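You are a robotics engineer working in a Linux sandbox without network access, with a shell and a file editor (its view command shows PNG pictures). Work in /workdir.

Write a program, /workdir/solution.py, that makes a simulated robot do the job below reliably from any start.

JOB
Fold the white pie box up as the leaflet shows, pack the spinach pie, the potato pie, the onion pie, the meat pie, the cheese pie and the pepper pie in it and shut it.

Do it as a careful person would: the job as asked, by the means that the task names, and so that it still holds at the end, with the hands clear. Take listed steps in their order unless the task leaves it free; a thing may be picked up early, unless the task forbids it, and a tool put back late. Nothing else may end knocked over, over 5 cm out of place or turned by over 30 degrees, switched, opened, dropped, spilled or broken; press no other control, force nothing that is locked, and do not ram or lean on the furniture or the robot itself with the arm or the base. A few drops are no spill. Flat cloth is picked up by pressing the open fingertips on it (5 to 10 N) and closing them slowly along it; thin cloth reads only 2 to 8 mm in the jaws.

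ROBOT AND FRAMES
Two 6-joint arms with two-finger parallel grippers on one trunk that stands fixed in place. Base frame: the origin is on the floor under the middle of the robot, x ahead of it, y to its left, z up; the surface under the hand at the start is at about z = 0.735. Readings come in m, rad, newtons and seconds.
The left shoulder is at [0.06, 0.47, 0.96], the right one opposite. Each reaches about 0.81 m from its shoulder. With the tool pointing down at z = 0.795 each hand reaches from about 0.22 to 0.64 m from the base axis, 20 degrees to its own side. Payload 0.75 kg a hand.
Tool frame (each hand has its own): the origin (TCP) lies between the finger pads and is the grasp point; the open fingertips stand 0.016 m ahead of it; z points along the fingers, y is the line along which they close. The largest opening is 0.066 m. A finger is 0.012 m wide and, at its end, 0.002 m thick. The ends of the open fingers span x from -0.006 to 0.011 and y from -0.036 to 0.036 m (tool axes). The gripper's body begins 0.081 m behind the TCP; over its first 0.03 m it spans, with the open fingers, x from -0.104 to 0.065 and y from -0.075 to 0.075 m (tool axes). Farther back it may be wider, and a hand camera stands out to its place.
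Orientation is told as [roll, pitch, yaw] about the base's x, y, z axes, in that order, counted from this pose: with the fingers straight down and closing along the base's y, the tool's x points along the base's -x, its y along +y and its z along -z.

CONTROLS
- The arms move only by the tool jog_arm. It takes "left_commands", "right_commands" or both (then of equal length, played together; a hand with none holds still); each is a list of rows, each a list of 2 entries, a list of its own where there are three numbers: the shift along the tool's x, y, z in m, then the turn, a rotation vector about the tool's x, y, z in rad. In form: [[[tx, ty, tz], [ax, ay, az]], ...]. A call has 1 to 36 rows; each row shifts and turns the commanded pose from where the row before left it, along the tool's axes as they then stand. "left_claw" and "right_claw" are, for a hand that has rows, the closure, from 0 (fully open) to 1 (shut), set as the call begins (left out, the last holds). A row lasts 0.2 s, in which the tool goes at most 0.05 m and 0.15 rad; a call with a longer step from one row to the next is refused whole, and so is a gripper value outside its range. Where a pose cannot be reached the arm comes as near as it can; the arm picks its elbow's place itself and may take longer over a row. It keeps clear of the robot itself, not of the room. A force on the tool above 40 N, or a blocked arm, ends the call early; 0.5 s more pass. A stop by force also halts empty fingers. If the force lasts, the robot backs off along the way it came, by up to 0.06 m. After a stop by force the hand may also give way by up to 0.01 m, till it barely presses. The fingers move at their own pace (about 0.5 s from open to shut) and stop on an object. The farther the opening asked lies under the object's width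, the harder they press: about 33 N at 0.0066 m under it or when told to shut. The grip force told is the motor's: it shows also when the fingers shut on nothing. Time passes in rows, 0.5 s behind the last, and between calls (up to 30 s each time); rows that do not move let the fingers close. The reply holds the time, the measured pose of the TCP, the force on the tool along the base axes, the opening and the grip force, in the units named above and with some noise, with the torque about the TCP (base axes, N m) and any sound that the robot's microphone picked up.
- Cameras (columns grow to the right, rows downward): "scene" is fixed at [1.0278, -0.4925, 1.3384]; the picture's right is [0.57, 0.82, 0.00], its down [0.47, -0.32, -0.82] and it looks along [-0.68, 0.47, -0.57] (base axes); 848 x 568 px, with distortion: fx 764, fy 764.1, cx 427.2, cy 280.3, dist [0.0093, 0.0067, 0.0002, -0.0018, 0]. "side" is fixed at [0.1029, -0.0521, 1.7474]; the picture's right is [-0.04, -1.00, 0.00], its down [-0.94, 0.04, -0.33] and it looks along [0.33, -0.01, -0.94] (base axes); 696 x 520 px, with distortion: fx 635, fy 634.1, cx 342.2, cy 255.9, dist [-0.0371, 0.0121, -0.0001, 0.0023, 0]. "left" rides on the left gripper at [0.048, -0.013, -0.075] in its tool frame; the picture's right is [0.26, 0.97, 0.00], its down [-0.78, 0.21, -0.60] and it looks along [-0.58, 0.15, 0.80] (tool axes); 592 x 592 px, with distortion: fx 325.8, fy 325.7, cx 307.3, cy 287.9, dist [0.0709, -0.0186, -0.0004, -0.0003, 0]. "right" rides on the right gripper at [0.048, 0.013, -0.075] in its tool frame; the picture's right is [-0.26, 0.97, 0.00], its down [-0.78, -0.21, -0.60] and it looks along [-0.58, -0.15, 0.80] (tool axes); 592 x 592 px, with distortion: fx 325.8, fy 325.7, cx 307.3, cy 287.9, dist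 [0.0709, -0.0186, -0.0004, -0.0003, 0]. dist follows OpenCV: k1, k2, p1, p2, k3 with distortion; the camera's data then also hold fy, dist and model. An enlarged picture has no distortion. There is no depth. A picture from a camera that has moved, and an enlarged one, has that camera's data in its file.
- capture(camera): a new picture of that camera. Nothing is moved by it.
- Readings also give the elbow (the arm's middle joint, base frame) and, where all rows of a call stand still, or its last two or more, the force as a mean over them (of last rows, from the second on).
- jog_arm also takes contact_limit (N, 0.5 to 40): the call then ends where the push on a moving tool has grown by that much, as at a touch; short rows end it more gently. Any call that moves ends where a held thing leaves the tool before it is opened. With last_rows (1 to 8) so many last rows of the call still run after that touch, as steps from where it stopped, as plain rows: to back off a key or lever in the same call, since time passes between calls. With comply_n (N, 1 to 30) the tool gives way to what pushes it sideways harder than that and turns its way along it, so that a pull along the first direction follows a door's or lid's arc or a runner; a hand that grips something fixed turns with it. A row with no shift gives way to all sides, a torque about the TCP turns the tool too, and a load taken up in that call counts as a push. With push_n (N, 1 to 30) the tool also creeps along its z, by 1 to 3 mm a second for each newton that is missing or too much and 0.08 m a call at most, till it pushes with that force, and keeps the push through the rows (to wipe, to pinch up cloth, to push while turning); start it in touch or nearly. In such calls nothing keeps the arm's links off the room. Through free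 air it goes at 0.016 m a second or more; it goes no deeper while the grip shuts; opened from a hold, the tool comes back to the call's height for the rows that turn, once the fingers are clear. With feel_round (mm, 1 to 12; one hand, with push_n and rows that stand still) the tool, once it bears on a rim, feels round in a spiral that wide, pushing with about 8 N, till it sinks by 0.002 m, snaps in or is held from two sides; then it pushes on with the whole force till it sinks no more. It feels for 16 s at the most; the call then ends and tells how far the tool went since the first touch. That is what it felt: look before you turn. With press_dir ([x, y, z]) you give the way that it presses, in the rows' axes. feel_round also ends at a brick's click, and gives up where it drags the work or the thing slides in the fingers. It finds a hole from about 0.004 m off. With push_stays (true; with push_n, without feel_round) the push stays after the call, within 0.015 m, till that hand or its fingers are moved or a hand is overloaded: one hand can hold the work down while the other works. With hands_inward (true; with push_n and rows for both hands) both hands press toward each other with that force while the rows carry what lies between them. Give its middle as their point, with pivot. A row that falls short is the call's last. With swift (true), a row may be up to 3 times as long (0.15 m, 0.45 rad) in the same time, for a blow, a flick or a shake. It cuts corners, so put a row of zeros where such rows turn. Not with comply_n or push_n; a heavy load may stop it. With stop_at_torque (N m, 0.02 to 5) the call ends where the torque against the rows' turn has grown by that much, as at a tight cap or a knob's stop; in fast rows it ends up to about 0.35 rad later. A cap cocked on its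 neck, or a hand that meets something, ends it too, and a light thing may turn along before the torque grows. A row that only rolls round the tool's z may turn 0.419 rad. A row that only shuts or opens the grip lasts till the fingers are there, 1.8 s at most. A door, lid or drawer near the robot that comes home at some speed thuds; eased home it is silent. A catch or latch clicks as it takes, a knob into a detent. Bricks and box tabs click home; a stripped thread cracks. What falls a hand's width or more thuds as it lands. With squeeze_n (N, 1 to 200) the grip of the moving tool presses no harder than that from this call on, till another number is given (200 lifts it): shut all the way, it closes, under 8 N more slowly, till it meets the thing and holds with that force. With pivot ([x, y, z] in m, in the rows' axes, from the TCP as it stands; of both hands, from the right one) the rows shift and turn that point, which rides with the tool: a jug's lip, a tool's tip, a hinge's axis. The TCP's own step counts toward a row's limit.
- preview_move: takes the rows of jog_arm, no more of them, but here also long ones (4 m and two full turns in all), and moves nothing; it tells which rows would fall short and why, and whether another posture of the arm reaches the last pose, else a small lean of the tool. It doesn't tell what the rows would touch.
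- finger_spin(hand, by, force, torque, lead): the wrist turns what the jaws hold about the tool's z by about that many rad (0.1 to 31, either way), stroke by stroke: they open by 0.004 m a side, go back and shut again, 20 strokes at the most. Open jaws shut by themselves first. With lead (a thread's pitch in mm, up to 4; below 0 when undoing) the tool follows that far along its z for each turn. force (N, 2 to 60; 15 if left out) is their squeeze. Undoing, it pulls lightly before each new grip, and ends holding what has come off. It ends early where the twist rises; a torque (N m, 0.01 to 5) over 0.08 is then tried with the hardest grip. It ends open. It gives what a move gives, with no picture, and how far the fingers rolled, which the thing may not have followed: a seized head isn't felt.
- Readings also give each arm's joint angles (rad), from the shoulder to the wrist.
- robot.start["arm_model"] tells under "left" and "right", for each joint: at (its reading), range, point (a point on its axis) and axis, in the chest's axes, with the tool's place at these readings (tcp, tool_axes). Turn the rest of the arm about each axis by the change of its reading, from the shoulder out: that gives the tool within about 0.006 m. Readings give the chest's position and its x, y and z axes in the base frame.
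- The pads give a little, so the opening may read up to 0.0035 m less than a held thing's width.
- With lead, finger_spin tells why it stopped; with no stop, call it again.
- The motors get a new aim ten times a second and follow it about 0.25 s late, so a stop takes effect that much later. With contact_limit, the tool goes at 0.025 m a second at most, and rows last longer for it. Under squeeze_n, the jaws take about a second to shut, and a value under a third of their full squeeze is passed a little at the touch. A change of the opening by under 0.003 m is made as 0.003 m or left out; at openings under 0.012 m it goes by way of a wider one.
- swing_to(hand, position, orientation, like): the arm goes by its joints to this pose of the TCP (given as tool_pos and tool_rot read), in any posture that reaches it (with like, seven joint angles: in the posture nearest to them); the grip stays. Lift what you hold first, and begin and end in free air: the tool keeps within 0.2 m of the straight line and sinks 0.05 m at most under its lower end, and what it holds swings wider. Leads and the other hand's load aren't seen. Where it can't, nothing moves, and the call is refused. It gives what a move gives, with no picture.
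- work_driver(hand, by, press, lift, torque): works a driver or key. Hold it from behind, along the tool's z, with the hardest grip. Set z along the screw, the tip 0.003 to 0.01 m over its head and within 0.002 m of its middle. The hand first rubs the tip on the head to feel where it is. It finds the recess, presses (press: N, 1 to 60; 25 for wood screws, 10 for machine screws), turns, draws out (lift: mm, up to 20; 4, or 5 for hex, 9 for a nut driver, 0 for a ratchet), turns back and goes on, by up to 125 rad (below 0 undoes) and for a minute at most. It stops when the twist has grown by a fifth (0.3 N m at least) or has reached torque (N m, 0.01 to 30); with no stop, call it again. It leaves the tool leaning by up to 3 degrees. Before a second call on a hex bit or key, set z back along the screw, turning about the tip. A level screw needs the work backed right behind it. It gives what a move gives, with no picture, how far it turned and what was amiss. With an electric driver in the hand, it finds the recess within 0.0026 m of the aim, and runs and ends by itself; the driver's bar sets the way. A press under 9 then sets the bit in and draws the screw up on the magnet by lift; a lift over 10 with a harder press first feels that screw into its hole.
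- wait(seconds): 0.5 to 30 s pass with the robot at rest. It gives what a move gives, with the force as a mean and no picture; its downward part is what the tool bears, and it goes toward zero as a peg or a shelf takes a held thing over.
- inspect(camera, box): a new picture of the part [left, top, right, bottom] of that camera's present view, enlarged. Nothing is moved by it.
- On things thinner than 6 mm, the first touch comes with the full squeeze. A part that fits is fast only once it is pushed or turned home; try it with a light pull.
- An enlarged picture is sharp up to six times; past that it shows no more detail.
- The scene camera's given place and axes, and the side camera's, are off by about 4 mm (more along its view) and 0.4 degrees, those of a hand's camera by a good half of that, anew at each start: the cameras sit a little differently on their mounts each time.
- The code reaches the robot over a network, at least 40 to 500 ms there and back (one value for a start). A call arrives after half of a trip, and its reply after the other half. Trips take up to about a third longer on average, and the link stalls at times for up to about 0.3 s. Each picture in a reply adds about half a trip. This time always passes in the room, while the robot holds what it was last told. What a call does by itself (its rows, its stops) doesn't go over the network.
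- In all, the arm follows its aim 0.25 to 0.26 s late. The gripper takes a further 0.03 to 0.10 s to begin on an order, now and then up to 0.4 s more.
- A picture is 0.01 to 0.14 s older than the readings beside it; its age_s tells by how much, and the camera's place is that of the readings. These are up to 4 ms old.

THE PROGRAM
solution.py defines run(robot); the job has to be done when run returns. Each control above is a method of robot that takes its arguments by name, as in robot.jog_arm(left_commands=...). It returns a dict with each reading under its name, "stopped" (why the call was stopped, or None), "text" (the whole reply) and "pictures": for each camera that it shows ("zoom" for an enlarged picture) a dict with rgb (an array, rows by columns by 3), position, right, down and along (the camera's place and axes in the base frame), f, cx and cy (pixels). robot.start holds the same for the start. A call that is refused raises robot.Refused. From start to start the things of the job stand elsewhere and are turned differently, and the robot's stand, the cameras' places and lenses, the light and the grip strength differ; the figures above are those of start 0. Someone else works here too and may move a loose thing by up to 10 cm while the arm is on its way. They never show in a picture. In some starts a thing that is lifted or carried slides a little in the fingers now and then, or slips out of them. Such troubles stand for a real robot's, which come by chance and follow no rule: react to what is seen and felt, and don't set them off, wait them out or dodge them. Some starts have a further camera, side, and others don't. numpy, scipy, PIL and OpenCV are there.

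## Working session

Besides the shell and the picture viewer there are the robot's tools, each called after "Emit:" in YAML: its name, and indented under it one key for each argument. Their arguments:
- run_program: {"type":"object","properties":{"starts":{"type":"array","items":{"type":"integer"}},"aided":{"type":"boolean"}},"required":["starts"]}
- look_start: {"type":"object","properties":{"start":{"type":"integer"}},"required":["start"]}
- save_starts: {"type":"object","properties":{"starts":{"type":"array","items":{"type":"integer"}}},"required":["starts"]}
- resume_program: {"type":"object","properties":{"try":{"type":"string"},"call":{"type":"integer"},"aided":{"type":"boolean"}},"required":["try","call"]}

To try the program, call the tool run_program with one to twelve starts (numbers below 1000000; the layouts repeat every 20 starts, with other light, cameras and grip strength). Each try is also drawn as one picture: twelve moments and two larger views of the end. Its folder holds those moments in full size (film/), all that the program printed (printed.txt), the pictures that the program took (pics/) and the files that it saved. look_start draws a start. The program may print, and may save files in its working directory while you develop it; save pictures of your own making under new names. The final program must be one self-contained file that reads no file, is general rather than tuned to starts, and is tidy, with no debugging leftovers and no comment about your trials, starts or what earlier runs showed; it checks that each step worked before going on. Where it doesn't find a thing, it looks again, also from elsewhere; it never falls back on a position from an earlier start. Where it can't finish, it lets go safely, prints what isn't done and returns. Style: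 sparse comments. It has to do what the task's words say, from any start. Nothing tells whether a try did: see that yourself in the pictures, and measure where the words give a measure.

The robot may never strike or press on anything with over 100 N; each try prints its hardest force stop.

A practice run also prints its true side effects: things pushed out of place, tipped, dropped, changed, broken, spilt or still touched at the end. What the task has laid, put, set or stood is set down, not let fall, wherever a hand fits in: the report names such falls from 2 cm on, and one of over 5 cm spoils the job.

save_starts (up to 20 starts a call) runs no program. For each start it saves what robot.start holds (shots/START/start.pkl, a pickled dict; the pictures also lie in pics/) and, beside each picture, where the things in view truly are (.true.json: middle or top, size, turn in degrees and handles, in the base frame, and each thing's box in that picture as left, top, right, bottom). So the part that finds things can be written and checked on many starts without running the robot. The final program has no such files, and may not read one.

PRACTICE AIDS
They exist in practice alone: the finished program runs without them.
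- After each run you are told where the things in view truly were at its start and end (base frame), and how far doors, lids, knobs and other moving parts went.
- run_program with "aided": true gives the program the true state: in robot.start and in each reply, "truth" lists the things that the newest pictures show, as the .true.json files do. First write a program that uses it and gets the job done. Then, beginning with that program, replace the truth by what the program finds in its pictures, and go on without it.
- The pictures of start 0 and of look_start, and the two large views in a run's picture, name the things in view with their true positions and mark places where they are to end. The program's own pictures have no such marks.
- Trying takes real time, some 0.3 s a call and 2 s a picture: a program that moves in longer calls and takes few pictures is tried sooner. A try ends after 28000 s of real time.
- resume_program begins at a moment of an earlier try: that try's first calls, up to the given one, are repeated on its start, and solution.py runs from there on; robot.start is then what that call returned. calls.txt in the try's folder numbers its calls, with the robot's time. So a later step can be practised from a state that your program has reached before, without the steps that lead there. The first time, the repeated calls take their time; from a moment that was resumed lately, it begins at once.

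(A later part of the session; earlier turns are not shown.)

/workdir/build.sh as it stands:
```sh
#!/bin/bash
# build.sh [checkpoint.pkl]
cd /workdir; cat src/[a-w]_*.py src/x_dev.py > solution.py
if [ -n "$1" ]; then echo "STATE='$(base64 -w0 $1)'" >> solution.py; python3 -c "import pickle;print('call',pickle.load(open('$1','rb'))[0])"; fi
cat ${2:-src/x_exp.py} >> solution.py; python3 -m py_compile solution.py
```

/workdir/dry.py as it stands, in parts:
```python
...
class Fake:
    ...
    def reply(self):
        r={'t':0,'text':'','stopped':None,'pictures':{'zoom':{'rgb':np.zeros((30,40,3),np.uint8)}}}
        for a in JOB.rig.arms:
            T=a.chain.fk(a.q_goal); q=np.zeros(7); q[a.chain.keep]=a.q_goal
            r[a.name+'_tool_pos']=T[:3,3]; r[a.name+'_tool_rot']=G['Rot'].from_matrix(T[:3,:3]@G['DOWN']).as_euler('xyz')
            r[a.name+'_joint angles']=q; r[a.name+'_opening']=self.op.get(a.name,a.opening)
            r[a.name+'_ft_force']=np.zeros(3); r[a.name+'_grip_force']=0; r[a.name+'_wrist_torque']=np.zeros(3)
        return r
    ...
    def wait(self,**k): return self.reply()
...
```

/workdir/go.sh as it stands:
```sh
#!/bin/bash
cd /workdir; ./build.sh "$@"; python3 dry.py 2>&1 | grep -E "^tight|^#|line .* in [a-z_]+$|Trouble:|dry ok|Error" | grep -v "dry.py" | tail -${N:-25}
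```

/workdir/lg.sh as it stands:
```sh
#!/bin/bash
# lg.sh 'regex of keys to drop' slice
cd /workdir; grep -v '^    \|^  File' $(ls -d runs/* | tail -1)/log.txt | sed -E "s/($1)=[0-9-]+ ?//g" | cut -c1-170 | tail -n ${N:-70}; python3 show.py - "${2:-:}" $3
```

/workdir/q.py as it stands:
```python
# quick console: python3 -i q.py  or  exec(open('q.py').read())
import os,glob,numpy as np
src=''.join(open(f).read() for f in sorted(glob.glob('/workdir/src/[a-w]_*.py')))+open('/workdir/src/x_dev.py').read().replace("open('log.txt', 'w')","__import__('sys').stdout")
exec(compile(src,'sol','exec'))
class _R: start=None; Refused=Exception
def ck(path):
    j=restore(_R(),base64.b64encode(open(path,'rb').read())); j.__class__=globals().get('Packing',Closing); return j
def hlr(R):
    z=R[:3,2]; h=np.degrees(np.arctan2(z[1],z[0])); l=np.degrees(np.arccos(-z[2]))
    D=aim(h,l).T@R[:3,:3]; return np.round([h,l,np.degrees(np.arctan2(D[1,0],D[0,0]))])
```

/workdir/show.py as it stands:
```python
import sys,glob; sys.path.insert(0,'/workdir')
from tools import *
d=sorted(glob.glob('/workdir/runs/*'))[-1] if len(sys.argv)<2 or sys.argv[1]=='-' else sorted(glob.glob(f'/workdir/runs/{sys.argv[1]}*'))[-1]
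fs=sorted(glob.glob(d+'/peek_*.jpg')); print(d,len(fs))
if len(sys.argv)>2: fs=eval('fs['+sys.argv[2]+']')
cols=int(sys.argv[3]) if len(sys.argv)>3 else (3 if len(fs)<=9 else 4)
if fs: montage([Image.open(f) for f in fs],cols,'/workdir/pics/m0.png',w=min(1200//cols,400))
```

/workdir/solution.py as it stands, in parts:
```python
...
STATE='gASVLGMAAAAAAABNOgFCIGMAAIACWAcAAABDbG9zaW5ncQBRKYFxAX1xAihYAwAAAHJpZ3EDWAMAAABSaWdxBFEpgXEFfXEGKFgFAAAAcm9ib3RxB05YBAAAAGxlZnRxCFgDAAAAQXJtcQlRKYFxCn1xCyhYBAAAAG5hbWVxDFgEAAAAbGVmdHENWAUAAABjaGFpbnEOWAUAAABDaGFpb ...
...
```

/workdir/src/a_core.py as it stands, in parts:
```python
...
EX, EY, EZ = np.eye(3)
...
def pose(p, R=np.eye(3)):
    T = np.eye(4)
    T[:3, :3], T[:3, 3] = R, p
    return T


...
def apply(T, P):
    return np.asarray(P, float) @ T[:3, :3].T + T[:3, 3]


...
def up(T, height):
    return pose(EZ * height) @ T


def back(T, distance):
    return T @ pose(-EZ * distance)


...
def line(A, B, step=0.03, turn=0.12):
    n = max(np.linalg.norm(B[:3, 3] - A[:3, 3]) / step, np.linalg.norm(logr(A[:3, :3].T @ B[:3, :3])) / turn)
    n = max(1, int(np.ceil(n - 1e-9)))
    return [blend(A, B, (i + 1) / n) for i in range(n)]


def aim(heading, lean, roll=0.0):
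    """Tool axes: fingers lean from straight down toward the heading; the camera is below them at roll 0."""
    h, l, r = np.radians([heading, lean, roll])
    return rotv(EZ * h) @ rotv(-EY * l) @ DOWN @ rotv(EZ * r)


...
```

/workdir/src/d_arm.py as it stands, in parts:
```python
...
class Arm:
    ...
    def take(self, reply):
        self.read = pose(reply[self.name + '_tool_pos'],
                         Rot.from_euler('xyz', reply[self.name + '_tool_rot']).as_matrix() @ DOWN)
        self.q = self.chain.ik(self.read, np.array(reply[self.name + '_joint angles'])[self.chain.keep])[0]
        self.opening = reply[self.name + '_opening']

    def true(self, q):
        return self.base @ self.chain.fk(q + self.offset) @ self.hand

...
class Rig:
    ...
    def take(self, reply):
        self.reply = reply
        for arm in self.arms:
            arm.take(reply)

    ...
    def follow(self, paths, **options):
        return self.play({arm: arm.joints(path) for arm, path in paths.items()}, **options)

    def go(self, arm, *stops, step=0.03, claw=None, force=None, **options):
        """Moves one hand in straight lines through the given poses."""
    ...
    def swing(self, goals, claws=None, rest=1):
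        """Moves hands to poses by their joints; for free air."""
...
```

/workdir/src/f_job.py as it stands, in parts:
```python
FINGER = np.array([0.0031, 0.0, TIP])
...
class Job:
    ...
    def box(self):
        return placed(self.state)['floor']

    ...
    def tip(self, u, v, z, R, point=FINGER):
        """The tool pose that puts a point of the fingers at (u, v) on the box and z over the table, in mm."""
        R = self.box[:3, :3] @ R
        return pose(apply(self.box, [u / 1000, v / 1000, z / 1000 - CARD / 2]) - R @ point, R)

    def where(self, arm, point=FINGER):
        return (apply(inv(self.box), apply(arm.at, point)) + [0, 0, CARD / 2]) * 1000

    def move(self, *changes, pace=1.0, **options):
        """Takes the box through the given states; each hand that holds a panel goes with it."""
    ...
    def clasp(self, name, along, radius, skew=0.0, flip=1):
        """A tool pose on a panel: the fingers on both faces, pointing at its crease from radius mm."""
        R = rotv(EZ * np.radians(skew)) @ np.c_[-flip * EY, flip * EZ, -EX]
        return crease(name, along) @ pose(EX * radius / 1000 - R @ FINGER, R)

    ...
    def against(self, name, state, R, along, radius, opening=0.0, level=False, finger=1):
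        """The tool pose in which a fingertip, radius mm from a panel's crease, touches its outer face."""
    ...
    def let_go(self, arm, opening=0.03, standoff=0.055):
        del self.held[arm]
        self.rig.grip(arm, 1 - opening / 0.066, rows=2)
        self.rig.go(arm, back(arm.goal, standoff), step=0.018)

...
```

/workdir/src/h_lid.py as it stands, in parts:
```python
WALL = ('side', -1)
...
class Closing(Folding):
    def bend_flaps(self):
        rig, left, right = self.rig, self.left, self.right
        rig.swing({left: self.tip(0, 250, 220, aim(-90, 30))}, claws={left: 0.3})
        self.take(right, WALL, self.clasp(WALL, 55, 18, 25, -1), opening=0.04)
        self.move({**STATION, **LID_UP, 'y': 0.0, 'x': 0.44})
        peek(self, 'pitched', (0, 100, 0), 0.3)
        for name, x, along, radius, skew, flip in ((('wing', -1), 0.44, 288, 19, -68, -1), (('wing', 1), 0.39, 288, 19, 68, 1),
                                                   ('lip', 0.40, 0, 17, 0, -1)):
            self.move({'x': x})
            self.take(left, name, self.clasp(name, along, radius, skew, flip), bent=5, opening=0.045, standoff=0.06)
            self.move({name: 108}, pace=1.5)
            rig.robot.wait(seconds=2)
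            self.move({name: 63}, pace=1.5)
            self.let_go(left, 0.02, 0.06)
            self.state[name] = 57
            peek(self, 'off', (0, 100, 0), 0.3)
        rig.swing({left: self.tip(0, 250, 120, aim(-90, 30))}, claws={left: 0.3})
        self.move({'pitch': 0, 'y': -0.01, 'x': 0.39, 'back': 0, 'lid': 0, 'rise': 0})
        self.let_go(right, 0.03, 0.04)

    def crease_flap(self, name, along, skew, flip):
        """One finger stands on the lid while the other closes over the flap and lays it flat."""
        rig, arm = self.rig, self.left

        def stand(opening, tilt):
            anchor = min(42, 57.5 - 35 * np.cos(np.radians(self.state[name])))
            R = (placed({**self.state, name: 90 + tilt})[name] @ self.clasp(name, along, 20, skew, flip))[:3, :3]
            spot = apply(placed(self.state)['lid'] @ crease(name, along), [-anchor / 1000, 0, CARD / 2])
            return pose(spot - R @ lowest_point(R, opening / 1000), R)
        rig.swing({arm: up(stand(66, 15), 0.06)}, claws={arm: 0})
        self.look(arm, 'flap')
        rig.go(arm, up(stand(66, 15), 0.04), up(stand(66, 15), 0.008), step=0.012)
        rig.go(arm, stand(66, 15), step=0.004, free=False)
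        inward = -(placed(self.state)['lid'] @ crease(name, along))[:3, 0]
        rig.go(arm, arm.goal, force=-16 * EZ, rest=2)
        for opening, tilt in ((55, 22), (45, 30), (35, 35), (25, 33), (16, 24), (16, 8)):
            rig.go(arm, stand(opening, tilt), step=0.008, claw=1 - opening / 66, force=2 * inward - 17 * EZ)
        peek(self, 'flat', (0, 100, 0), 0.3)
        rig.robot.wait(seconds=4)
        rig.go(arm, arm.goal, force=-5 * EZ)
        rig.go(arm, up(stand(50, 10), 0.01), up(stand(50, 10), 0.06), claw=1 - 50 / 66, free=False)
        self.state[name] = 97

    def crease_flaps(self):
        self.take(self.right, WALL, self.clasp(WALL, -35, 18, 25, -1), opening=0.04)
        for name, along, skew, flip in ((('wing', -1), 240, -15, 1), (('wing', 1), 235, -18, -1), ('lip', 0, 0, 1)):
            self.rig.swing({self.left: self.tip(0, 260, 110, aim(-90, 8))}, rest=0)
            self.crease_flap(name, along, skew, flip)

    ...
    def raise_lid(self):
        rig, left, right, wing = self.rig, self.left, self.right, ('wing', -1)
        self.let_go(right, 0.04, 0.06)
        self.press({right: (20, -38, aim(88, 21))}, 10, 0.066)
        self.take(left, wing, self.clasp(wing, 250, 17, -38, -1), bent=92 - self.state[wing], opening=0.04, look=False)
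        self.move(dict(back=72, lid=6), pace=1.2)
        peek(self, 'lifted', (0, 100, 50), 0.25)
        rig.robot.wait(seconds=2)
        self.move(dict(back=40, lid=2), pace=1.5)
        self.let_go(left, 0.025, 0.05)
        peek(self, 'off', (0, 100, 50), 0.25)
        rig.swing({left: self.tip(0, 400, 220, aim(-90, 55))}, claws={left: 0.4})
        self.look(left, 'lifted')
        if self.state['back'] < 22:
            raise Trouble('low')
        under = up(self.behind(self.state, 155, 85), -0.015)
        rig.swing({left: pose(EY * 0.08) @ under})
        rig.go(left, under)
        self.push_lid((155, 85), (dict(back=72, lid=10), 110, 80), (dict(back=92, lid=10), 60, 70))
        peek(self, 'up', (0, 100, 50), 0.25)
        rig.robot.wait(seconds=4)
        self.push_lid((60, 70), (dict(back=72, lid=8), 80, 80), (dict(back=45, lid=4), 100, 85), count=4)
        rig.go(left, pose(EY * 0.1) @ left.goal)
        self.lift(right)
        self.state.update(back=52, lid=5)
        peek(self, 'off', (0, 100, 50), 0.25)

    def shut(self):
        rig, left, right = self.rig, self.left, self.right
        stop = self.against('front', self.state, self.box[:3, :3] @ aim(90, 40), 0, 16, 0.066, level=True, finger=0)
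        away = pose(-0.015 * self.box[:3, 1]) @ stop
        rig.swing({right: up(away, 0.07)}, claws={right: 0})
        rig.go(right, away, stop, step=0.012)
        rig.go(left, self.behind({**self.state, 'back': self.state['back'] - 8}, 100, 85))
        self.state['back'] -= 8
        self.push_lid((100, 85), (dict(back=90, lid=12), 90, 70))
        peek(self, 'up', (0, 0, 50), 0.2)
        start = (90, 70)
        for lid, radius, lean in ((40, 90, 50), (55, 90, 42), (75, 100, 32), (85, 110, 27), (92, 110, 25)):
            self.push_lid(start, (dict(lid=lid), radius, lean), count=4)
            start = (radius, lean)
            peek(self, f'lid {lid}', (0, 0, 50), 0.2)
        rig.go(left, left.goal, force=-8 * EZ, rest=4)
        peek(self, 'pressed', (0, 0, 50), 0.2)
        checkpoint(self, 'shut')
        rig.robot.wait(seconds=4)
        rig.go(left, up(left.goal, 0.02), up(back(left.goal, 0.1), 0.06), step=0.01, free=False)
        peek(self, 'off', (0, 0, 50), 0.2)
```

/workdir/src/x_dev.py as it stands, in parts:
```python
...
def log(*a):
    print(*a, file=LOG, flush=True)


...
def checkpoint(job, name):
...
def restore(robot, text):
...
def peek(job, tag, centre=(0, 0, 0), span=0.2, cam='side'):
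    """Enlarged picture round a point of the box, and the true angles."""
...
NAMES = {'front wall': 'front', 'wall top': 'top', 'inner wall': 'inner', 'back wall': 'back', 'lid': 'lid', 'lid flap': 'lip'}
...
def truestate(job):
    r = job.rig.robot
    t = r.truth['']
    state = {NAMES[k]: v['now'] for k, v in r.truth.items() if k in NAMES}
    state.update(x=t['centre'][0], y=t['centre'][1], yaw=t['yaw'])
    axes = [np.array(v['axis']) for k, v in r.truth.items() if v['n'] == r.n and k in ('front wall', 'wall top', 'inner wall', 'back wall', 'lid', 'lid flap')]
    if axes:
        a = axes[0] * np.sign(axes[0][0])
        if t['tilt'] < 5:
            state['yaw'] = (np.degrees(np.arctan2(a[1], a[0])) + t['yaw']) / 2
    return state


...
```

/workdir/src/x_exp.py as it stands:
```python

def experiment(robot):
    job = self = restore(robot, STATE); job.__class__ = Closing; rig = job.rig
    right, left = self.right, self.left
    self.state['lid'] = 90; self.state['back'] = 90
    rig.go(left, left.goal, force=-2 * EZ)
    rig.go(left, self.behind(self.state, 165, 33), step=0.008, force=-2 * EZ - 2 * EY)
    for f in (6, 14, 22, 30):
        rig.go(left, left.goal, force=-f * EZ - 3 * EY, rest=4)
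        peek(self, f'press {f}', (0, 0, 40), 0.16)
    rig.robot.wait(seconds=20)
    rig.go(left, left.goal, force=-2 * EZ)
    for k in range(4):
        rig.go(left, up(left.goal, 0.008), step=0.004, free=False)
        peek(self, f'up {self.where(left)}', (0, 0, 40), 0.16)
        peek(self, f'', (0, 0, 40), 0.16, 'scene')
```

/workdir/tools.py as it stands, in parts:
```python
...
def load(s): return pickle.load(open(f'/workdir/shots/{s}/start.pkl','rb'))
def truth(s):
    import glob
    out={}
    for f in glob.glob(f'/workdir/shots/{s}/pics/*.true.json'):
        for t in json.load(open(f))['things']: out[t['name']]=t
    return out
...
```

Emit:
resume_program:
  try: "073_start13"
  call: 314
  aided: true

```text
start 13: the program ran to its end; ended at 618 s after 24 calls; force stops 0; side effects: pie box front is still touched; pie box lid is still touched; picture: runs/074_start13/film.png
truly, at the start (base frame, m): white pie box middle [0.437, 0.024, 0.736], turned -1.0 degrees; spinach pie middle [0.407, -0.229, 0.75], turned -99.0 degrees; white pie box inside top [0.437, 0.026, 0.738], turned -1.0 degrees; potato pie middle [0.487, -0.234, 0.75], turned -90.0 degrees; onion pie middle [0.567, -0.239, 0.75], turned -81.0 degrees; meat pie middle [0.406, -0.31, 0.75], turned -99.0 degrees; cheese pie middle [0.486, -0.314, 0.75], turned -90.0 degrees; pepper pie middle [0.566, -0.319, 0.75], turned -81.0 degrees; pierced wind cover middle [0.432, -0.455, 0.77], turned -90.0 degrees; baking tray middle [0.488, -0.274, 0.739], turned -93.0 degrees; bowl grommet middle [0.337, -0.45, 0.755], turned -90.0 degrees; brass shaft sleeve middle [0.332, -0.53, 0.775], turned -90.0 degrees; clay pipe bowl middle [0.412, -0.555, 0.772], turned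 -90.0 degrees; white pie box inner wall middle [0.433, -0.143, 0.736], turned to 0.0 degrees (shut 90.0, open 0.0); white pie box left side middle [0.323, 0.027, 0.736], turned to 0.0 degrees (shut 90.0, open 0.0); white pie box wall top middle [0.433, -0.119, 0.736], turned to 0.0 degrees (shut 90.0, open 0.0)
truly, at the end (base frame, m): white pie box middle [0.395, -0.009, 0.737], turned -1.0 degrees; spinach pie middle [0.407, -0.229, 0.75], turned -99.0 degrees; white pie box inside top [0.395, -0.007, 0.738], turned -1.0 degrees; potato pie middle [0.487, -0.234, 0.75], turned -90.0 degrees; onion pie middle [0.567, -0.239, 0.75], turned -81.0 degrees; meat pie middle [0.406, -0.31, 0.75], turned -99.0 degrees; cheese pie middle [0.486, -0.314, 0.75], turned -90.0 degrees; pepper pie middle [0.566, -0.319, 0.75], turned -81.0 degrees; white pie box front wall middle [0.393, -0.105, 0.758], turned to 89.4 degrees (shut 90.0, open 0.0); white pie box inner wall middle [0.393, -0.098, 0.76], turned to 99.7 degrees (shut 90.0, open 0.0); white pie box wall top middle [0.393, -0.102, 0.78], turned to 79.2 degrees (shut 90.0, open 0.0); white pie box lid flap middle [0.394, -0.089, 0.797], turned to 99.5 degrees (shut 90.0, open 0.0); white pie box left front ear middle [0.329, -0.101, 0.758], turned to 89.6 degrees (shut 90.0, open 0.0); white pie box lid middle [0.395, 0.001, 0.797], turned to 82.6 degrees (shut 90.0, open 0.0); white pie box right lid wing middle [0.479, -0.006, 0.782], turned to 101.1 degrees (shut 90.0, open 0.0); white pie box left lid wing middle [0.308, -0.004, 0.781], turned to 91.6 degrees (shut 90.0, open 0.0)
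truly, parts that move: white pie box inner wall turns from 90 (shut) to 0 (open) degrees: 0 at the start, 0 to 99.7 on the way, 99.7 at the end; white pie box left side turns from 90 (shut) to 0 (open) degrees: 0 at the start, 0 to 88.5 on the way, 88.5 at the end; white pie box wall top turns from 90 (shut) to 0 (open) degrees: 0 at the start, 0 to 79.3 on the way, 79.2 at the end; white pie box left front ear turns from 90 (shut) to 0 (open) degrees: 89.7 at the start, 89.5 to 89.8 on the way, 89.6 at the end; white pie box lid flap turns from 90 (shut) to 0 (open) degrees: 99.7 at the start, 99.5 to 103.9 on the way, 99.5 at the end; white pie box front wall turns from 90 (shut) to 0 (open) degrees: 89.4 at the start, 89.4 to 89.5 on the way, 89.4 at the end; white pie box lid turns from 90 (shut) to 0 (open) degrees: -0 at the start, -0 to 92.5 on the way, 82.6 at the end; white pie box left lid wing turns from 90 (shut) to 0 (open) degrees: 98.4 at the start, 91.6 to 98.4 on the way, 91.6 at the end
```

```bash
cd /workdir && ./lg.sh 'ear.|front' :
```

```text
@ 318 press 6 inner=100 lid=91 top=79 lip=100 wing+=101 side+=90 x=395.0 y=-9.0 yaw=-1.1 z 0 tilt 0
@ 320 press 14 inner=100 lid=91 top=79 lip=100 wing+=101 side+=90 x=395.0 y=-9.0 yaw=-1.1 z 0 tilt 0
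@ 322 press 22 inner=100 lid=92 top=79 lip=100 wing+=101 side+=90 x=395.0 y=-9.0 yaw=-1.1 z 0 tilt 0
@ 324 press 30 inner=100 lid=92 top=79 lip=101 wing+=101 side+=90 x=395.0 y=-9.0 yaw=-1.1 z 0 tilt 0
@ 328 up [  5.4 -65.9  54.9] inner=100 lid=89 top=79 lip=100 wing+=101 side+=90 x=395.0 y=-9.0 yaw=-1.1 z 0 tilt 0
@ 329  inner=100 lid=89 top=79 lip=100 wing+=101 side+=90 x=395.0 y=-9.0 yaw=-1.1 z 0 tilt 0
@ 331 up [  7.8 -68.3  66.6] inner=100 lid=87 top=79 lip=100 wing+=101 side+=90 x=395.0 y=-9.0 yaw=-1.1 z 0 tilt 0
@ 332  inner=100 lid=87 top=79 lip=100 wing+=101 side+=90 x=395.0 y=-9.0 yaw=-1.1 z 0 tilt 0
@ 334 up [  8.1 -69.3  74.9] inner=100 lid=84 top=79 lip=100 wing+=101 wing-=92 x=395.0 y=-9.0 yaw=-1.1 z 0 tilt 0
@ 335  inner=100 lid=84 top=79 lip=100 wing+=101 wing-=92 x=395.0 y=-9.0 yaw=-1.1 z 1 tilt 0
@ 337 up [  7.6 -68.2  82.2] inner=100 lid=83 top=79 lip=100 wing+=101 wing-=92 x=395.0 y=-9.0 yaw=-1.1 z 1 tilt 0
@ 338  inner=100 lid=83 top=79 lip=100 wing+=101 wing-=92 x=395.0 y=-9.0 yaw=-1.1 z 1 tilt 0
/workdir/runs/074_start13 12
```

View /workdir/pics/m0.png

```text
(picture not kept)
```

```bash
cd /workdir && python3 - <<'E'
s=open('src/h_lid.py').read()
s=s.replace("""        self.let_go(right, 0.03, 0.04)

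    def crease_flap(""","""
    def crease_flap(""")
s=s.replace("""        self.take(self.right, WALL, self.clasp(WALL, -35, 18, 25, -1), opening=0.04)
        for name, along, skew, flip in ((('wing', -1), 240, -15, 1), (('wing', 1), 235, -18, -1), ('lip', 0, 0, 1)):""",
"""        for name, along, skew, flip in ((('wing', -1), 240, -15, 1), (('wing', 1), 235, -18, -1)):""")
s=s.replace("self.clasp(WALL, 55, 18, 25, -1)","self.clasp(WALL, 62, 18, 25, -1)")
s=s.replace("""self.move(dict(back=72, lid=6), pace=1.2)""","""self.move(dict(back=76, lid=6), pace=1.2)""")
s=s.replace("self.clasp(wing, 250, 17, -38, -1), bent=92 - self.state[wing]","self.clasp(wing, 250, 17, -38, -1), bent=96 - self.state[wing]")
s=s.replace("self.state['back'] < 22","self.state['back'] < 18")
open('src/h_lid.py','w').write(s)
open('src/x_exp.py','w').write('''

def experiment(robot):
    job = self = restore(robot, STATE); job.__class__ = Closing; rig = job.rig
    right, left = self.right, self.left
    self.bend_flaps()
    checkpoint(job, 'h')
    self.crease_flaps()
    self.look(left, 'flaps')
    checkpoint(job, 'i')
    self.raise_lid()
    self.look(right, 'raised')
    checkpoint(job, 'j')
''')
E
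./go.sh runs/071_start13/ck_g.pkl
```

```text
call 171
tight take:751 bend_flaps:976 {'lstand': 10}
tight take:754 bend_flaps:976 {'lstand': 9}
tight raise_lid:1034 experiment:1292 {'llim': -1, 'jump': np.float64(0.34)}
tight raise_lid:1037 experiment:1292 {'jump': np.float64(0.32)}
tight push_lid:1027 raise_lid:1050 {'lbox': -23}
dry ok 77 calls 593 rows
```

```bash
cd /workdir && sed -i 's/self.clasp(wing, 250, 17, -38, -1)/self.clasp(wing, 250, 19, -35, 1)/' src/h_lid.py; ./go.sh runs/071_start13/ck_g.pkl
```

```text
call 171
tight take:751 bend_flaps:976 {'lstand': 10}
tight take:754 bend_flaps:976 {'lstand': 9}
    f=Fake(); G['experiment'](f); print('dry ok',f.n,'calls',f.rows,'rows')
  File "solution.py", line 1292, in experiment
  File "solution.py", line 1034, in raise_lid
  File "solution.py", line 733, in move
  File "solution.py", line 546, in follow
  File "solution.py", line 450, in joints
sol.Trouble: the left hand cannot reach [0.307, 0.08, 0.899] [1.11, 1.13, 0.44, -0.35, 2.2, -0.46]
```

```bash
cd /workdir && sed -i 's/self.clasp(wing, 250, 19, -35, 1)/self.clasp(wing, 250, 18, -40, 1)/; s/dict(back=76, lid=6)/dict(back=73, lid=6)/' src/h_lid.py; ./go.sh runs/071_start13/ck_g.pkl
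```

```text
call 171
tight take:751 bend_flaps:976 {'lstand': 10}
tight take:754 bend_flaps:976 {'lstand': 9}
tight raise_lid:1034 experiment:1292 {'jump': np.float64(0.34)}
tight push_lid:1027 raise_lid:1050 {'lbox': -23}
dry ok 76 calls 556 rows
```

Emit:
resume_program:
  try: "071_start13"
  call: 171
  aided: true

```text
start 13: the program ran to its end; ended at 492 s after 92 calls; force stops 0; side effects: pie box is still touched; picture: runs/075_start13/film.png
truly, at the start (base frame, m): white pie box middle [0.437, 0.024, 0.736], turned -1.0 degrees; spinach pie middle [0.407, -0.229, 0.75], turned -99.0 degrees; white pie box inside top [0.437, 0.026, 0.738], turned -1.0 degrees; potato pie middle [0.487, -0.234, 0.75], turned -90.0 degrees; onion pie middle [0.567, -0.239, 0.75], turned -81.0 degrees; meat pie middle [0.406, -0.31, 0.75], turned -99.0 degrees; cheese pie middle [0.486, -0.314, 0.75], turned -90.0 degrees; pepper pie middle [0.566, -0.319, 0.75], turned -81.0 degrees; pierced wind cover middle [0.432, -0.455, 0.77], turned -90.0 degrees; baking tray middle [0.488, -0.274, 0.739], turned -93.0 degrees; bowl grommet middle [0.337, -0.45, 0.755], turned -90.0 degrees; brass shaft sleeve middle [0.332, -0.53, 0.775], turned -90.0 degrees; clay pipe bowl middle [0.412, -0.555, 0.772], turned -90.0 degrees; white pie box inner wall middle [0.433, -0.143, 0.736], turned to 0.0 degrees (shut 90.0, open 0.0); white pie box left side middle [0.323, 0.027, 0.736], turned to 0.0 degrees (shut 90.0, open 0.0); white pie box wall top middle [0.433, -0.119, 0.736], turned to 0.0 degrees (shut 90.0, open 0.0)
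truly, at the end (base frame, m): white pie box middle [0.388, -0.008, 0.736], turned 0.0 degrees; spinach pie middle [0.407, -0.229, 0.75], turned -99.0 degrees; white pie box inside top [0.388, -0.006, 0.738], turned 0.0 degrees; potato pie middle [0.487, -0.234, 0.75], turned -90.0 degrees; onion pie middle [0.567, -0.239, 0.75], turned -81.0 degrees; meat pie middle [0.406, -0.31, 0.75], turned -99.0 degrees; cheese pie middle [0.486, -0.314, 0.75], turned -90.0 degrees; pepper pie middle [0.566, -0.319, 0.75], turned -81.0 degrees; white pie box inner wall middle [0.388, -0.098, 0.76], turned to 99.6 degrees (shut 90.0, open 0.0); white pie box front wall middle [0.388, -0.105, 0.758], turned to 89.4 degrees (shut 90.0, open 0.0); white pie box wall top middle [0.388, -0.101, 0.78], turned to 79.3 degrees (shut 90.0, open 0.0); white pie box right front ear middle [0.453, -0.101, 0.759], turned to 89.5 degrees (shut 90.0, open 0.0); white pie box right side middle [0.48, -0.008, 0.758], turned to 88.7 degrees (shut 90.0, open 0.0); white pie box left front ear middle [0.323, -0.101, 0.759], turned to 89.8 degrees (shut 90.0, open 0.0); white pie box left side middle [0.296, -0.008, 0.758], turned to 88.5 degrees (shut 90.0, open 0.0); white pie box right back ear middle [0.456, 0.082, 0.758], turned to 98.5 degrees (shut 90.0, open 0.0)
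truly, parts that move: white pie box inner wall turns from 90 (shut) to 0 (open) degrees: 0 at the start, 0 to 110.7 on the way, 99.6 at the end; white pie box left side turns from 90 (shut) to 0 (open) degrees: 0 at the start, 0 to 90.5 on the way, 88.5 at the end; white pie box wall top turns from 90 (shut) to 0 (open) degrees: 0 at the start, 0 to 86.4 on the way, 79.3 at the end; white pie box left back ear turns from 90 (shut) to 0 (open) degrees: 91.1 at the start, 91.1 to 91.1 on the way, 91.1 at the end; white pie box left front ear turns from 90 (shut) to 0 (open) degrees: 86.8 at the start, 86.5 to 106.6 on the way, 89.8 at the end; white pie box front wall turns from 90 (shut) to 0 (open) degrees: 41.4 at the start, 41.4 to 91.4 on the way, 89.4 at the end; white pie box back wall turns from 90 (shut) to 0 (open) degrees: 0 at the start, -4.4 to 1 on the way, -0 at the end; white pie box right front ear turns from 90 (shut) to 0 (open) degrees: 82.4 at the start, 82.4 to 99.6 on the way, 89.5 at the end
EXC
```

```bash
cd /workdir && ./lg.sh 'ear.|front|inner|top|heel.' :
```

```text
look 174 take ('side', -1) x=410.0 y=2.0 yaw=0.3 side+=89 side-=90 0
take ('side', -1) 0.0017
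@ 178 pitched side-=90 back=-2 x=441.0 y=-3.0 yaw=0.0 z 3 tilt 15
look 181 take ('wing', -1) x=441.0 y=-3.0 yaw=0.0 back=-2 side+=89 side-=90 pitch=-15 6
take ('wing', -1) 0.0017
@ 189 off side-=88 back=-4 wing-=56 x=443.0 y=-2.0 yaw=0.0 z 7 tilt 14
look 192 take ('wing', 1) x=390.0 y=-3.0 yaw=0.0 back=-4 wing-=56 side+=89 side-=88 pitch=-14 6
take ('wing', 1) 0.002
@ 200 off side-=88 back=-3 wing+=58 x=389.0 y=-6.0 yaw=0.0 z 7 tilt 13
look 203 take lip x=399.0 y=-7.0 yaw=0.0 back=-3 wing+=58 wing-=56 side+=89 side-=88 pitch=-12 10
take lip 0.0017
@ 211 off side-=88 back=-3 lip=57 x=399.0 y=-8.0 yaw=0.0 z 6 tilt 11
CHECKPOINT h 213
look 216 flap x=388.0 y=-13.0 yaw=0.0 lip=57 wing+=58 wing-=56 side+=89 side-=88 2
@ 226 flat side-=88 wing-=101 lip=57 x=388.0 y=-17.0 yaw=-2.9 z 0 tilt 1
look 232 flap x=390.0 y=-13.0 yaw=-0.8 lip=57 wing+=58 wing-=63 side+=89 side-=88 1
@ 242 flat side-=88 wing-=63 lip=57 wing+=172 x=388.0 y=-9.0 yaw=0.8 z 0 tilt 0
look 246 flaps x=388.0 y=-8.0 yaw=0.8 lip=57 wing+=101 wing-=63 side+=89 side-=88 0
CHECKPOINT i 246
take ('wing', -1) 0.0017
@ 256 lifted side+=89 wing-=96 lid=8 x=388.0 y=-8.0 yaw=0.0 z 0 tilt 0
@ 261 off side-=88 side+=89 wing-=63 x=388.0 y=-8.0 yaw=0.0 z 0 tilt 0
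look 263 lifted x=388.0 y=-8.0 yaw=0.0 lip=57 wing+=101 wing-=63 side+=89 side-=88 0
Traceback (most recent call last):
<run_path>.Trouble: low

/workdir/runs/075_start13 8
```

View /workdir/pics/m0.png

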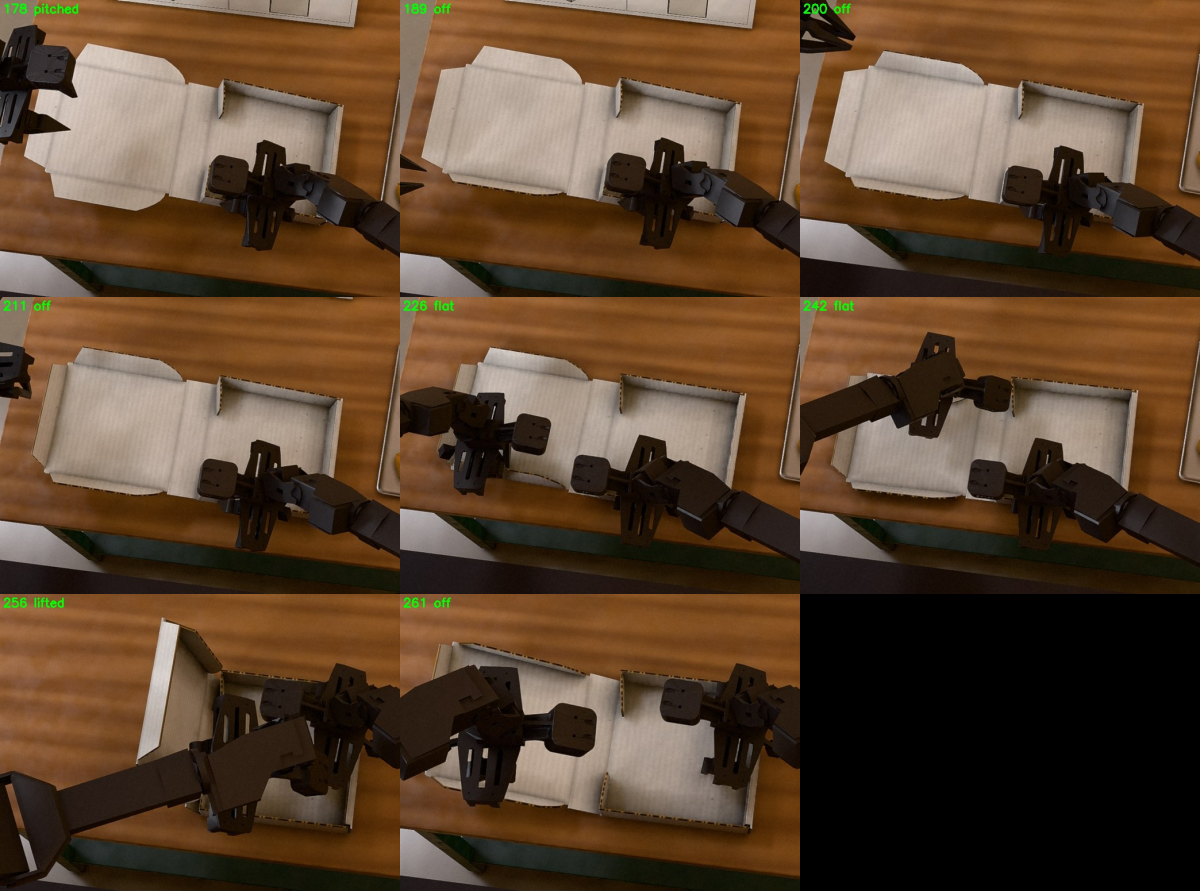

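```bash
cd /workdir && python3 - <<'E'
exec(open('q.py').read())
for run,ckf,rng in (('075','h',range(216,244)),('071','i',range(222,233))):
    j=ck(f'runs/{run}_start13/ck_{ckf}.pkl'); a=j.left
    for n,name,qc,q,J,f in pickle.load(open(f'runs/{run}_start13/trace.pkl','rb')):
        if name=='left' and n in rng:
            T=a.true(q); print(run,n,apply(T,FINGER)*1000-[0,0,735],'tilt',np.degrees(np.arcsin(T[2,1])).round(),'cmd',apply(a.true(qc),FINGER)*1000-[0,0,735],f[:3])
E
```

```text
075 217 [306.2 221.5  25.9] tilt -15.0 cmd [304.9 230.9  69.5] [ 2.7 -0.4  3.1]
075 218 [305.2 222.5  17.6] tilt -15.0 cmd [302.5 227.7  20.6] [-1.8  0.8  3.8]
075 219 [303.5 224.9  12.8] tilt -15.0 cmd [302.6 228.1  12.4] [ 1.9 -1.7  9. ]
075 220 [305.8 225.5  14.4] tilt -22.0 cmd [297.  234.5   3.2] [-11.3   0.9  15.3]
075 221 [309.6 225.8  15.6] tilt -31.0 cmd [307.1 236.1   4.5] [-15.4   4.8  20.4]
075 222 [314.9 225.3  14.1] tilt -36.0 cmd [314.5 236.    4.5] [-17.3   5.2  20.5]
075 223 [318.  225.3  10.7] tilt -35.0 cmd [320.3 236.1   2.5] [-7.7  2.3 26.8]
075 224 [320.6 225.6   7.3] tilt -26.0 cmd [324.2 236.   -1.6] [-5.4  3.4 25.5]
075 225 [319.7 225.3   5.5] tilt -10.0 cmd [325.7 236.   -4.3] [-9.2  4.2 30.9]
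075 228 [320.7 225.3   5.6] tilt -10.0 cmd [322.7 235.6  -5.5] [-13.2   6.6  12.5]
075 229 [314.6 224.1  69.1] tilt -10.0 cmd [324.8 230.9   1. ] [ 0.4 -0.1 -7.3]
075 230 [387.4 247.8 107.8] tilt -0.0 cmd [318.4 223.9  80.2] [-0.1 -0.7 -6.3]
075 231 [473.1 226.2  79.6] tilt 16.0 cmd [393.1 250.6 121.1] [-7.9  8.6  2.4]
075 233 [475.4 223.6  24.8] tilt 15.0 cmd [473.  229.9  77.7] [ 2.3 -1.   2.8]
075 234 [475.8 224.5  16.8] tilt 15.0 cmd [473.9 232.1  19.3] [-0.3 -0.1  3.5]
075 235 [474.4 225.1  12.7] tilt 15.0 cmd [474.7 231.6  12. ] [ 2.4 -2.1 17.1]
075 236 [469.7 224.9  14.5] tilt 22.0 cmd [462.  238.1  -6.9] [13.5 -8.3 18.4]
075 237 [464.7 225.8  15.6] tilt 30.0 cmd [451.6 237.   -6.7] [14.3 -7.5 15.4]
075 238 [459.7 226.5  14.5] tilt 35.0 cmd [446.  236.8  -5.1] [13.3 -6.4 14.7]
075 239 [454.1 227.6  11.9] tilt 33.0 cmd [441.1 236.4  -5.9] [ 8.6 -0.7 15.5]
075 240 [448.8 228.6   8.1] tilt 24.0 cmd [437.5 238.1  -9.1] [ 3.4  4.2 14.6]
075 241 [446.2 228.9   5.3] tilt 7.0 cmd [433.7 240.1 -11.9] [-4.4  5.6 18.3]
071 223 [312.7 220.7  23.5] tilt -15.0 cmd [310.1 224.6  71.5] [1.7 0.3 3.3]
071 224 [311.2 220.9  14.5] tilt -15.0 cmd [310.5 228.2  17.7] [-0.7  0.3  4.6]
071 225 [311.3 221.2  12.6] tilt -15.0 cmd [310.9 227.9   9.5] [ 1.3 -1.7 15.3]
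071 226 [313.7 222.1  14.6] tilt -22.0 cmd [304.2 234.8  -0.2] [-10.1  -0.4  19.4]
071 227 [317.2 222.8  15.3] tilt -30.0 cmd [313.7 236.7   0.9] [-14.4   1.7  23.3]
071 228 [321.4 223.1  14. ] tilt -36.0 cmd [321.1 237.1   0.9] [-16.7   4.4  24.9]
071 229 [324.5 223.   11. ] tilt -35.0 cmd [326.8 236.5  -0.9] [-6.4  2.  30. ]
071 230 [327.  223.1   7.3] tilt -26.0 cmd [330.6 236.   -5.1] [-5.1  1.6 29. ]
071 231 [331.3 223.    5.8] tilt -9.0 cmd [332.1 235.8  -7.8] [-1.9  4.7 30.8]
```

```bash
cd /workdir && python3 - <<'E'
s=open('src/h_lid.py').read()
s=s.replace("""        self.look(arm, 'flap')
""","""        self.look(arm, 'flap')
        self.state['rise'] = 0
""")
s=s.replace("force=-16 * EZ, rest=2)","force=-20 * EZ, rest=2)")
s=s.replace("""        for opening, tilt in ((55, 22), (45, 30), (35, 35), (25, 33), (16, 24), (16, 8)):
            rig.go(arm, stand(opening, tilt), step=0.008, claw=1 - opening / 66, force=2 * inward - 17 * EZ)""",
"""        for opening, tilt, force in ((55, 22, 21), (45, 30, 21), (35, 35, 20), (25, 33, 17), (16, 24, 15), (16, 8, 13)):
            rig.go(arm, stand(opening, tilt), step=0.008, claw=1 - opening / 66, force=2 * inward - force * EZ)
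            log(rig.reply['left_ft_force'])""")
s=s.replace("self.move(dict(back=40, lid=2), pace=1.5)","self.move(dict(back=36, lid=2), pace=1.5)")
s=s.replace("""        rig.swing({left: self.tip(0, 400, 220, aim(-90, 55))}, claws={left: 0.4})
""","""        rig.swing({left: self.tip(0, 400, 220, aim(-90, 55))}, claws={left: 0.4})
        self.state.update(back=23, lid=0)
""")
a=s.index("    def shut(self):")
s=s[:a]+'''    def mouth(self, lid, radius, lean, back=90):
        """The left hand's upper finger on the lid, its lower one behind the back wall."""
        R = self.box[:3, :3] @ aim(-90, lean, -90)
        return self.against('lid', {**self.state, 'back': back, 'lid': lid}, R, 0, radius, 0.066, finger=np.sign(R[2, 1]))

    def shut(self):
        rig, left, right = self.rig, self.left, self.right
        stop = self.against('front', self.state, self.box[:3, :3] @ aim(90, 40), 0, 24, 0.066, level=True, finger=0)
        away = pose(-0.015 * self.box[:3, 1]) @ stop
        rig.swing({right: up(away, 0.07), left: self.mouth(0, 170, 80, self.state['back'] - 20)}, claws={right: 0, left: 0})
        rig.go(right, away, stop, step=0.012)
        stops = np.array([(0, 165, 80, self.state['back'] - 8), (10, 125, 70, 90), (40, 80, 50, 90), (65, 58, 36, 90)])
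        path = [self.mouth(*s) for a, b in zip(stops, stops[1:]) for s in np.linspace(a, b, 9)[1:]]
        rig.go(left, self.mouth(*stops[0]))
        for part in (path[:8], path[8:16], path[16:]):
            rig.follow({left: part}, free=False)
            peek(self, 'push', (0, 0, 50), 0.2)
        self.state.update(back=90, lid=65)
        log(self.where(left, FINGER + EY * 0.033), self.where(left, FINGER - EY * 0.033))
        checkpoint(self, 'k')
        self.tuck()

    def tuck(self):
        rig, left, right = self.rig, self.left, self.right

        def at(lid, lip):
            return self.against('lip', {**self.state, 'lid': lid, 'lip': lip}, self.box[:3, :3] @ aim(90, 62, 90), 0, 20)
        rig.go(right, up(back(right.goal, 0.03), 0.03), step=0.02, free=False)
        rig.swing({right: back(at(65, 57), 0.05)}, claws={right: 1})
        self.look(right, 'lip')
        lid, lip = self.state['lid'], self.state['lip']
        rig.go(right, back(at(lid, lip), 0.01), at(lid, lip), step=0.01)
        for to, force in (((70, 80), 3), ((74, 102), 7), ((80, 102), 7)):
            rig.follow({right: [at(*s) for s in np.linspace((lid, lip), to, 5)[1:]],
                        left: line(left.goal, self.mouth(to[0], 55, 36), 0.002)}, forces={right: force * EY, left: -force * EY})
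            lid, lip = to
            peek(self, f'tuck {self.where(right)}', (0, -60, 50), 0.12)
        rig.go(left, self.mouth(88, 54, 36), force=-7 * EY - 8 * EZ)
        rig.go(right, back(right.goal, 0.04), step=0.01, free=False)
        peek(self, 'tucked', (0, -60, 50), 0.12)
        rig.go(left, left.goal, force=-18 * EZ, rest=3)
        peek(self, 'pressed', (0, -60, 50), 0.12)
        checkpoint(self, 'l')
        rig.go(left, left.goal, force=-3 * EZ)
        rig.go(left, back(left.goal, 0.06), step=0.01, free=False)
        peek(self, 'off', (0, 0, 50), 0.2)
        rig.robot.wait(seconds=20)
        peek(self, 'later', (0, 0, 50), 0.2)
'''
open('src/h_lid.py','w').write(s)
s=open('src/x_dev.py').read()
s=s.replace("""    state = {NAMES[k]: v['now'] for k, v in r.truth.items() if k in NAMES}""","""    state = {NAMES[k]: v['now'] for k, v in r.truth.items() if k in NAMES and v['n'] >= r.n - 2}""")
open('src/x_dev.py','w').write(s)
open('src/x_exp.py','w').write('''

def experiment(robot):
    job = self = restore(robot, STATE); job.__class__ = Closing; rig = job.rig
    right, left = self.right, self.left
    self.rig.swing({self.left: self.tip(0, 260, 110, aim(-90, 8))}, rest=0)
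    self.crease_flap(('wing', -1), 240, -15, 1)
    self.look(left, 'flaps')
    checkpoint(job, 'i')
    self.raise_lid()
    self.look(right, 'raised')
    checkpoint(job, 'j')
    self.shut()
''')
E
./go.sh runs/075_start13/ck_i.pkl | grep -v "rtray': 1[0-9]"
```

```text
call 246
tight raise_lid:1036 experiment:1321 {'jump': np.float64(0.36)}
tight raise_lid:1048 experiment:1321 {'ltab': 3}
tight raise_lid:1049 experiment:1321 {'ltab': 3}
tight push_lid:1029 raise_lid:1053 {'lbox': -23}
tight shut:1069 experiment:1324 {'rtray': 7}
tight shut:1074 experiment:1324 {'lbox': -22}
tight shut:1074 experiment:1324 {'lbox': -28}
tight shut:1074 experiment:1324 {'lbox': -32}
tight tuck:1092 shut:1079 {'rtray': 5}
tight tuck:1096 shut:1079 {'rtray': 5}
dry ok 49 calls 313 rows
```

```bash
cd /workdir && sed -i 's/self.behind(self.state, 155, 85), -0.015)/self.behind(self.state, 160, 75), -0.012)/; s/self.push_lid((155, 85), (dict(back=72/self.push_lid((160, 75), (dict(back=72/' src/h_lid.py; ./go.sh runs/075_start13/ck_i.pkl | grep -v "rtray': 1[0-9]"
```

```text
call 246
tight raise_lid:1036 experiment:1321 {'jump': np.float64(0.36)}
tight push_lid:1029 raise_lid:1053 {'lbox': -23}
tight shut:1069 experiment:1324 {'rtray': 7}
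tight shut:1074 experiment:1324 {'lbox': -22}
tight shut:1074 experiment:1324 {'lbox': -28}
tight shut:1074 experiment:1324 {'lbox': -32}
tight tuck:1092 shut:1079 {'rtray': 5}
tight tuck:1096 shut:1079 {'rtray': 5}
dry ok 49 calls 311 rows
```

Emit:
resume_program:
  try: "075_start13"
  call: 246
  aided: true

```text
start 13: the program ran to its end; ended at 591 s after 73 calls; force stops 0; side effects: pie box lid is still touched; picture: runs/076_start13/film.png
truly, at the start (base frame, m): white pie box middle [0.437, 0.024, 0.736], turned -1.0 degrees; spinach pie middle [0.407, -0.229, 0.75], turned -99.0 degrees; white pie box inside top [0.437, 0.026, 0.738], turned -1.0 degrees; potato pie middle [0.487, -0.234, 0.75], turned -90.0 degrees; onion pie middle [0.567, -0.239, 0.75], turned -81.0 degrees; meat pie middle [0.406, -0.31, 0.75], turned -99.0 degrees; cheese pie middle [0.486, -0.314, 0.75], turned -90.0 degrees; pepper pie middle [0.566, -0.319, 0.75], turned -81.0 degrees; pierced wind cover middle [0.432, -0.455, 0.77], turned -90.0 degrees; baking tray middle [0.488, -0.274, 0.739], turned -93.0 degrees; bowl grommet middle [0.337, -0.45, 0.755], turned -90.0 degrees; brass shaft sleeve middle [0.332, -0.53, 0.775], turned -90.0 degrees; clay pipe bowl middle [0.412, -0.555, 0.772], turned -90.0 degrees; white pie box inner wall middle [0.433, -0.143, 0.736], turned to 0.0 degrees (shut 90.0, open 0.0); white pie box left side middle [0.323, 0.027, 0.736], turned to 0.0 degrees (shut 90.0, open 0.0); white pie box wall top middle [0.433, -0.119, 0.736], turned to 0.0 degrees (shut 90.0, open 0.0)
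truly, at the end (base frame, m): white pie box middle [0.393, -0.015, 0.736], turned -2.0 degrees; spinach pie middle [0.407, -0.229, 0.75], turned -99.0 degrees; white pie box inside top [0.393, -0.014, 0.738], turned -2.0 degrees; potato pie middle [0.487, -0.234, 0.75], turned -90.0 degrees; onion pie middle [0.567, -0.239, 0.75], turned -81.0 degrees; meat pie middle [0.406, -0.31, 0.75], turned -99.0 degrees; cheese pie middle [0.486, -0.314, 0.75], turned -90.0 degrees; pepper pie middle [0.566, -0.319, 0.75], turned -81.0 degrees; white pie box lid middle [0.396, 0.058, 0.854], turned to 59.6 degrees (shut 90.0, open 0.0); white pie box wall top middle [0.39, -0.109, 0.78], turned to 79.3 degrees (shut 90.0, open 0.0); white pie box front wall middle [0.39, -0.112, 0.758], turned to 89.4 degrees (shut 90.0, open 0.0); white pie box inner wall middle [0.39, -0.105, 0.76], turned to 99.6 degrees (shut 90.0, open 0.0); white pie box back wall middle [0.397, 0.092, 0.755], turned to 59.8 degrees (shut 90.0, open 0.0); white pie box right front ear middle [0.455, -0.111, 0.759], turned to 89.5 degrees (shut 90.0, open 0.0); white pie box left front ear middle [0.325, -0.107, 0.759], turned to 89.5 degrees (shut 90.0, open 0.0); white pie box right back ear middle [0.464, 0.076, 0.758], turned to 88.5 degrees (shut 90.0, open 0.0)
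truly, parts that move: white pie box inner wall turns from 90 (shut) to 0 (open) degrees: 0 at the start, 0 to 99.6 on the way, 99.6 at the end; white pie box left side turns from 90 (shut) to 0 (open) degrees: 0 at the start, 0 to 90.2 on the way, 88.5 at the end; white pie box wall top turns from 90 (shut) to 0 (open) degrees: 0 at the start, 0 to 79.3 on the way, 79.3 at the end; white pie box left front ear turns from 90 (shut) to 0 (open) degrees: 89.6 at the start, 89.5 to 89.9 on the way, 89.5 at the end; white pie box front wall turns from 90 (shut) to 0 (open) degrees: 89.4 at the start, 89.4 to 89.5 on the way, 89.4 at the end; white pie box right back ear turns from 90 (shut) to 0 (open) degrees: 98.7 at the start, 88.5 to 98.7 on the way, 88.5 at the end; white pie box right side turns from 90 (shut) to 0 (open) degrees: 88.7 at the start, 88.6 to 88.7 on the way, 88.6 at the end; white pie box right front ear turns from 90 (shut) to 0 (open) degrees: 89.5 at the start, 89.5 to 89.5 on the way, 89.5 at the end
```

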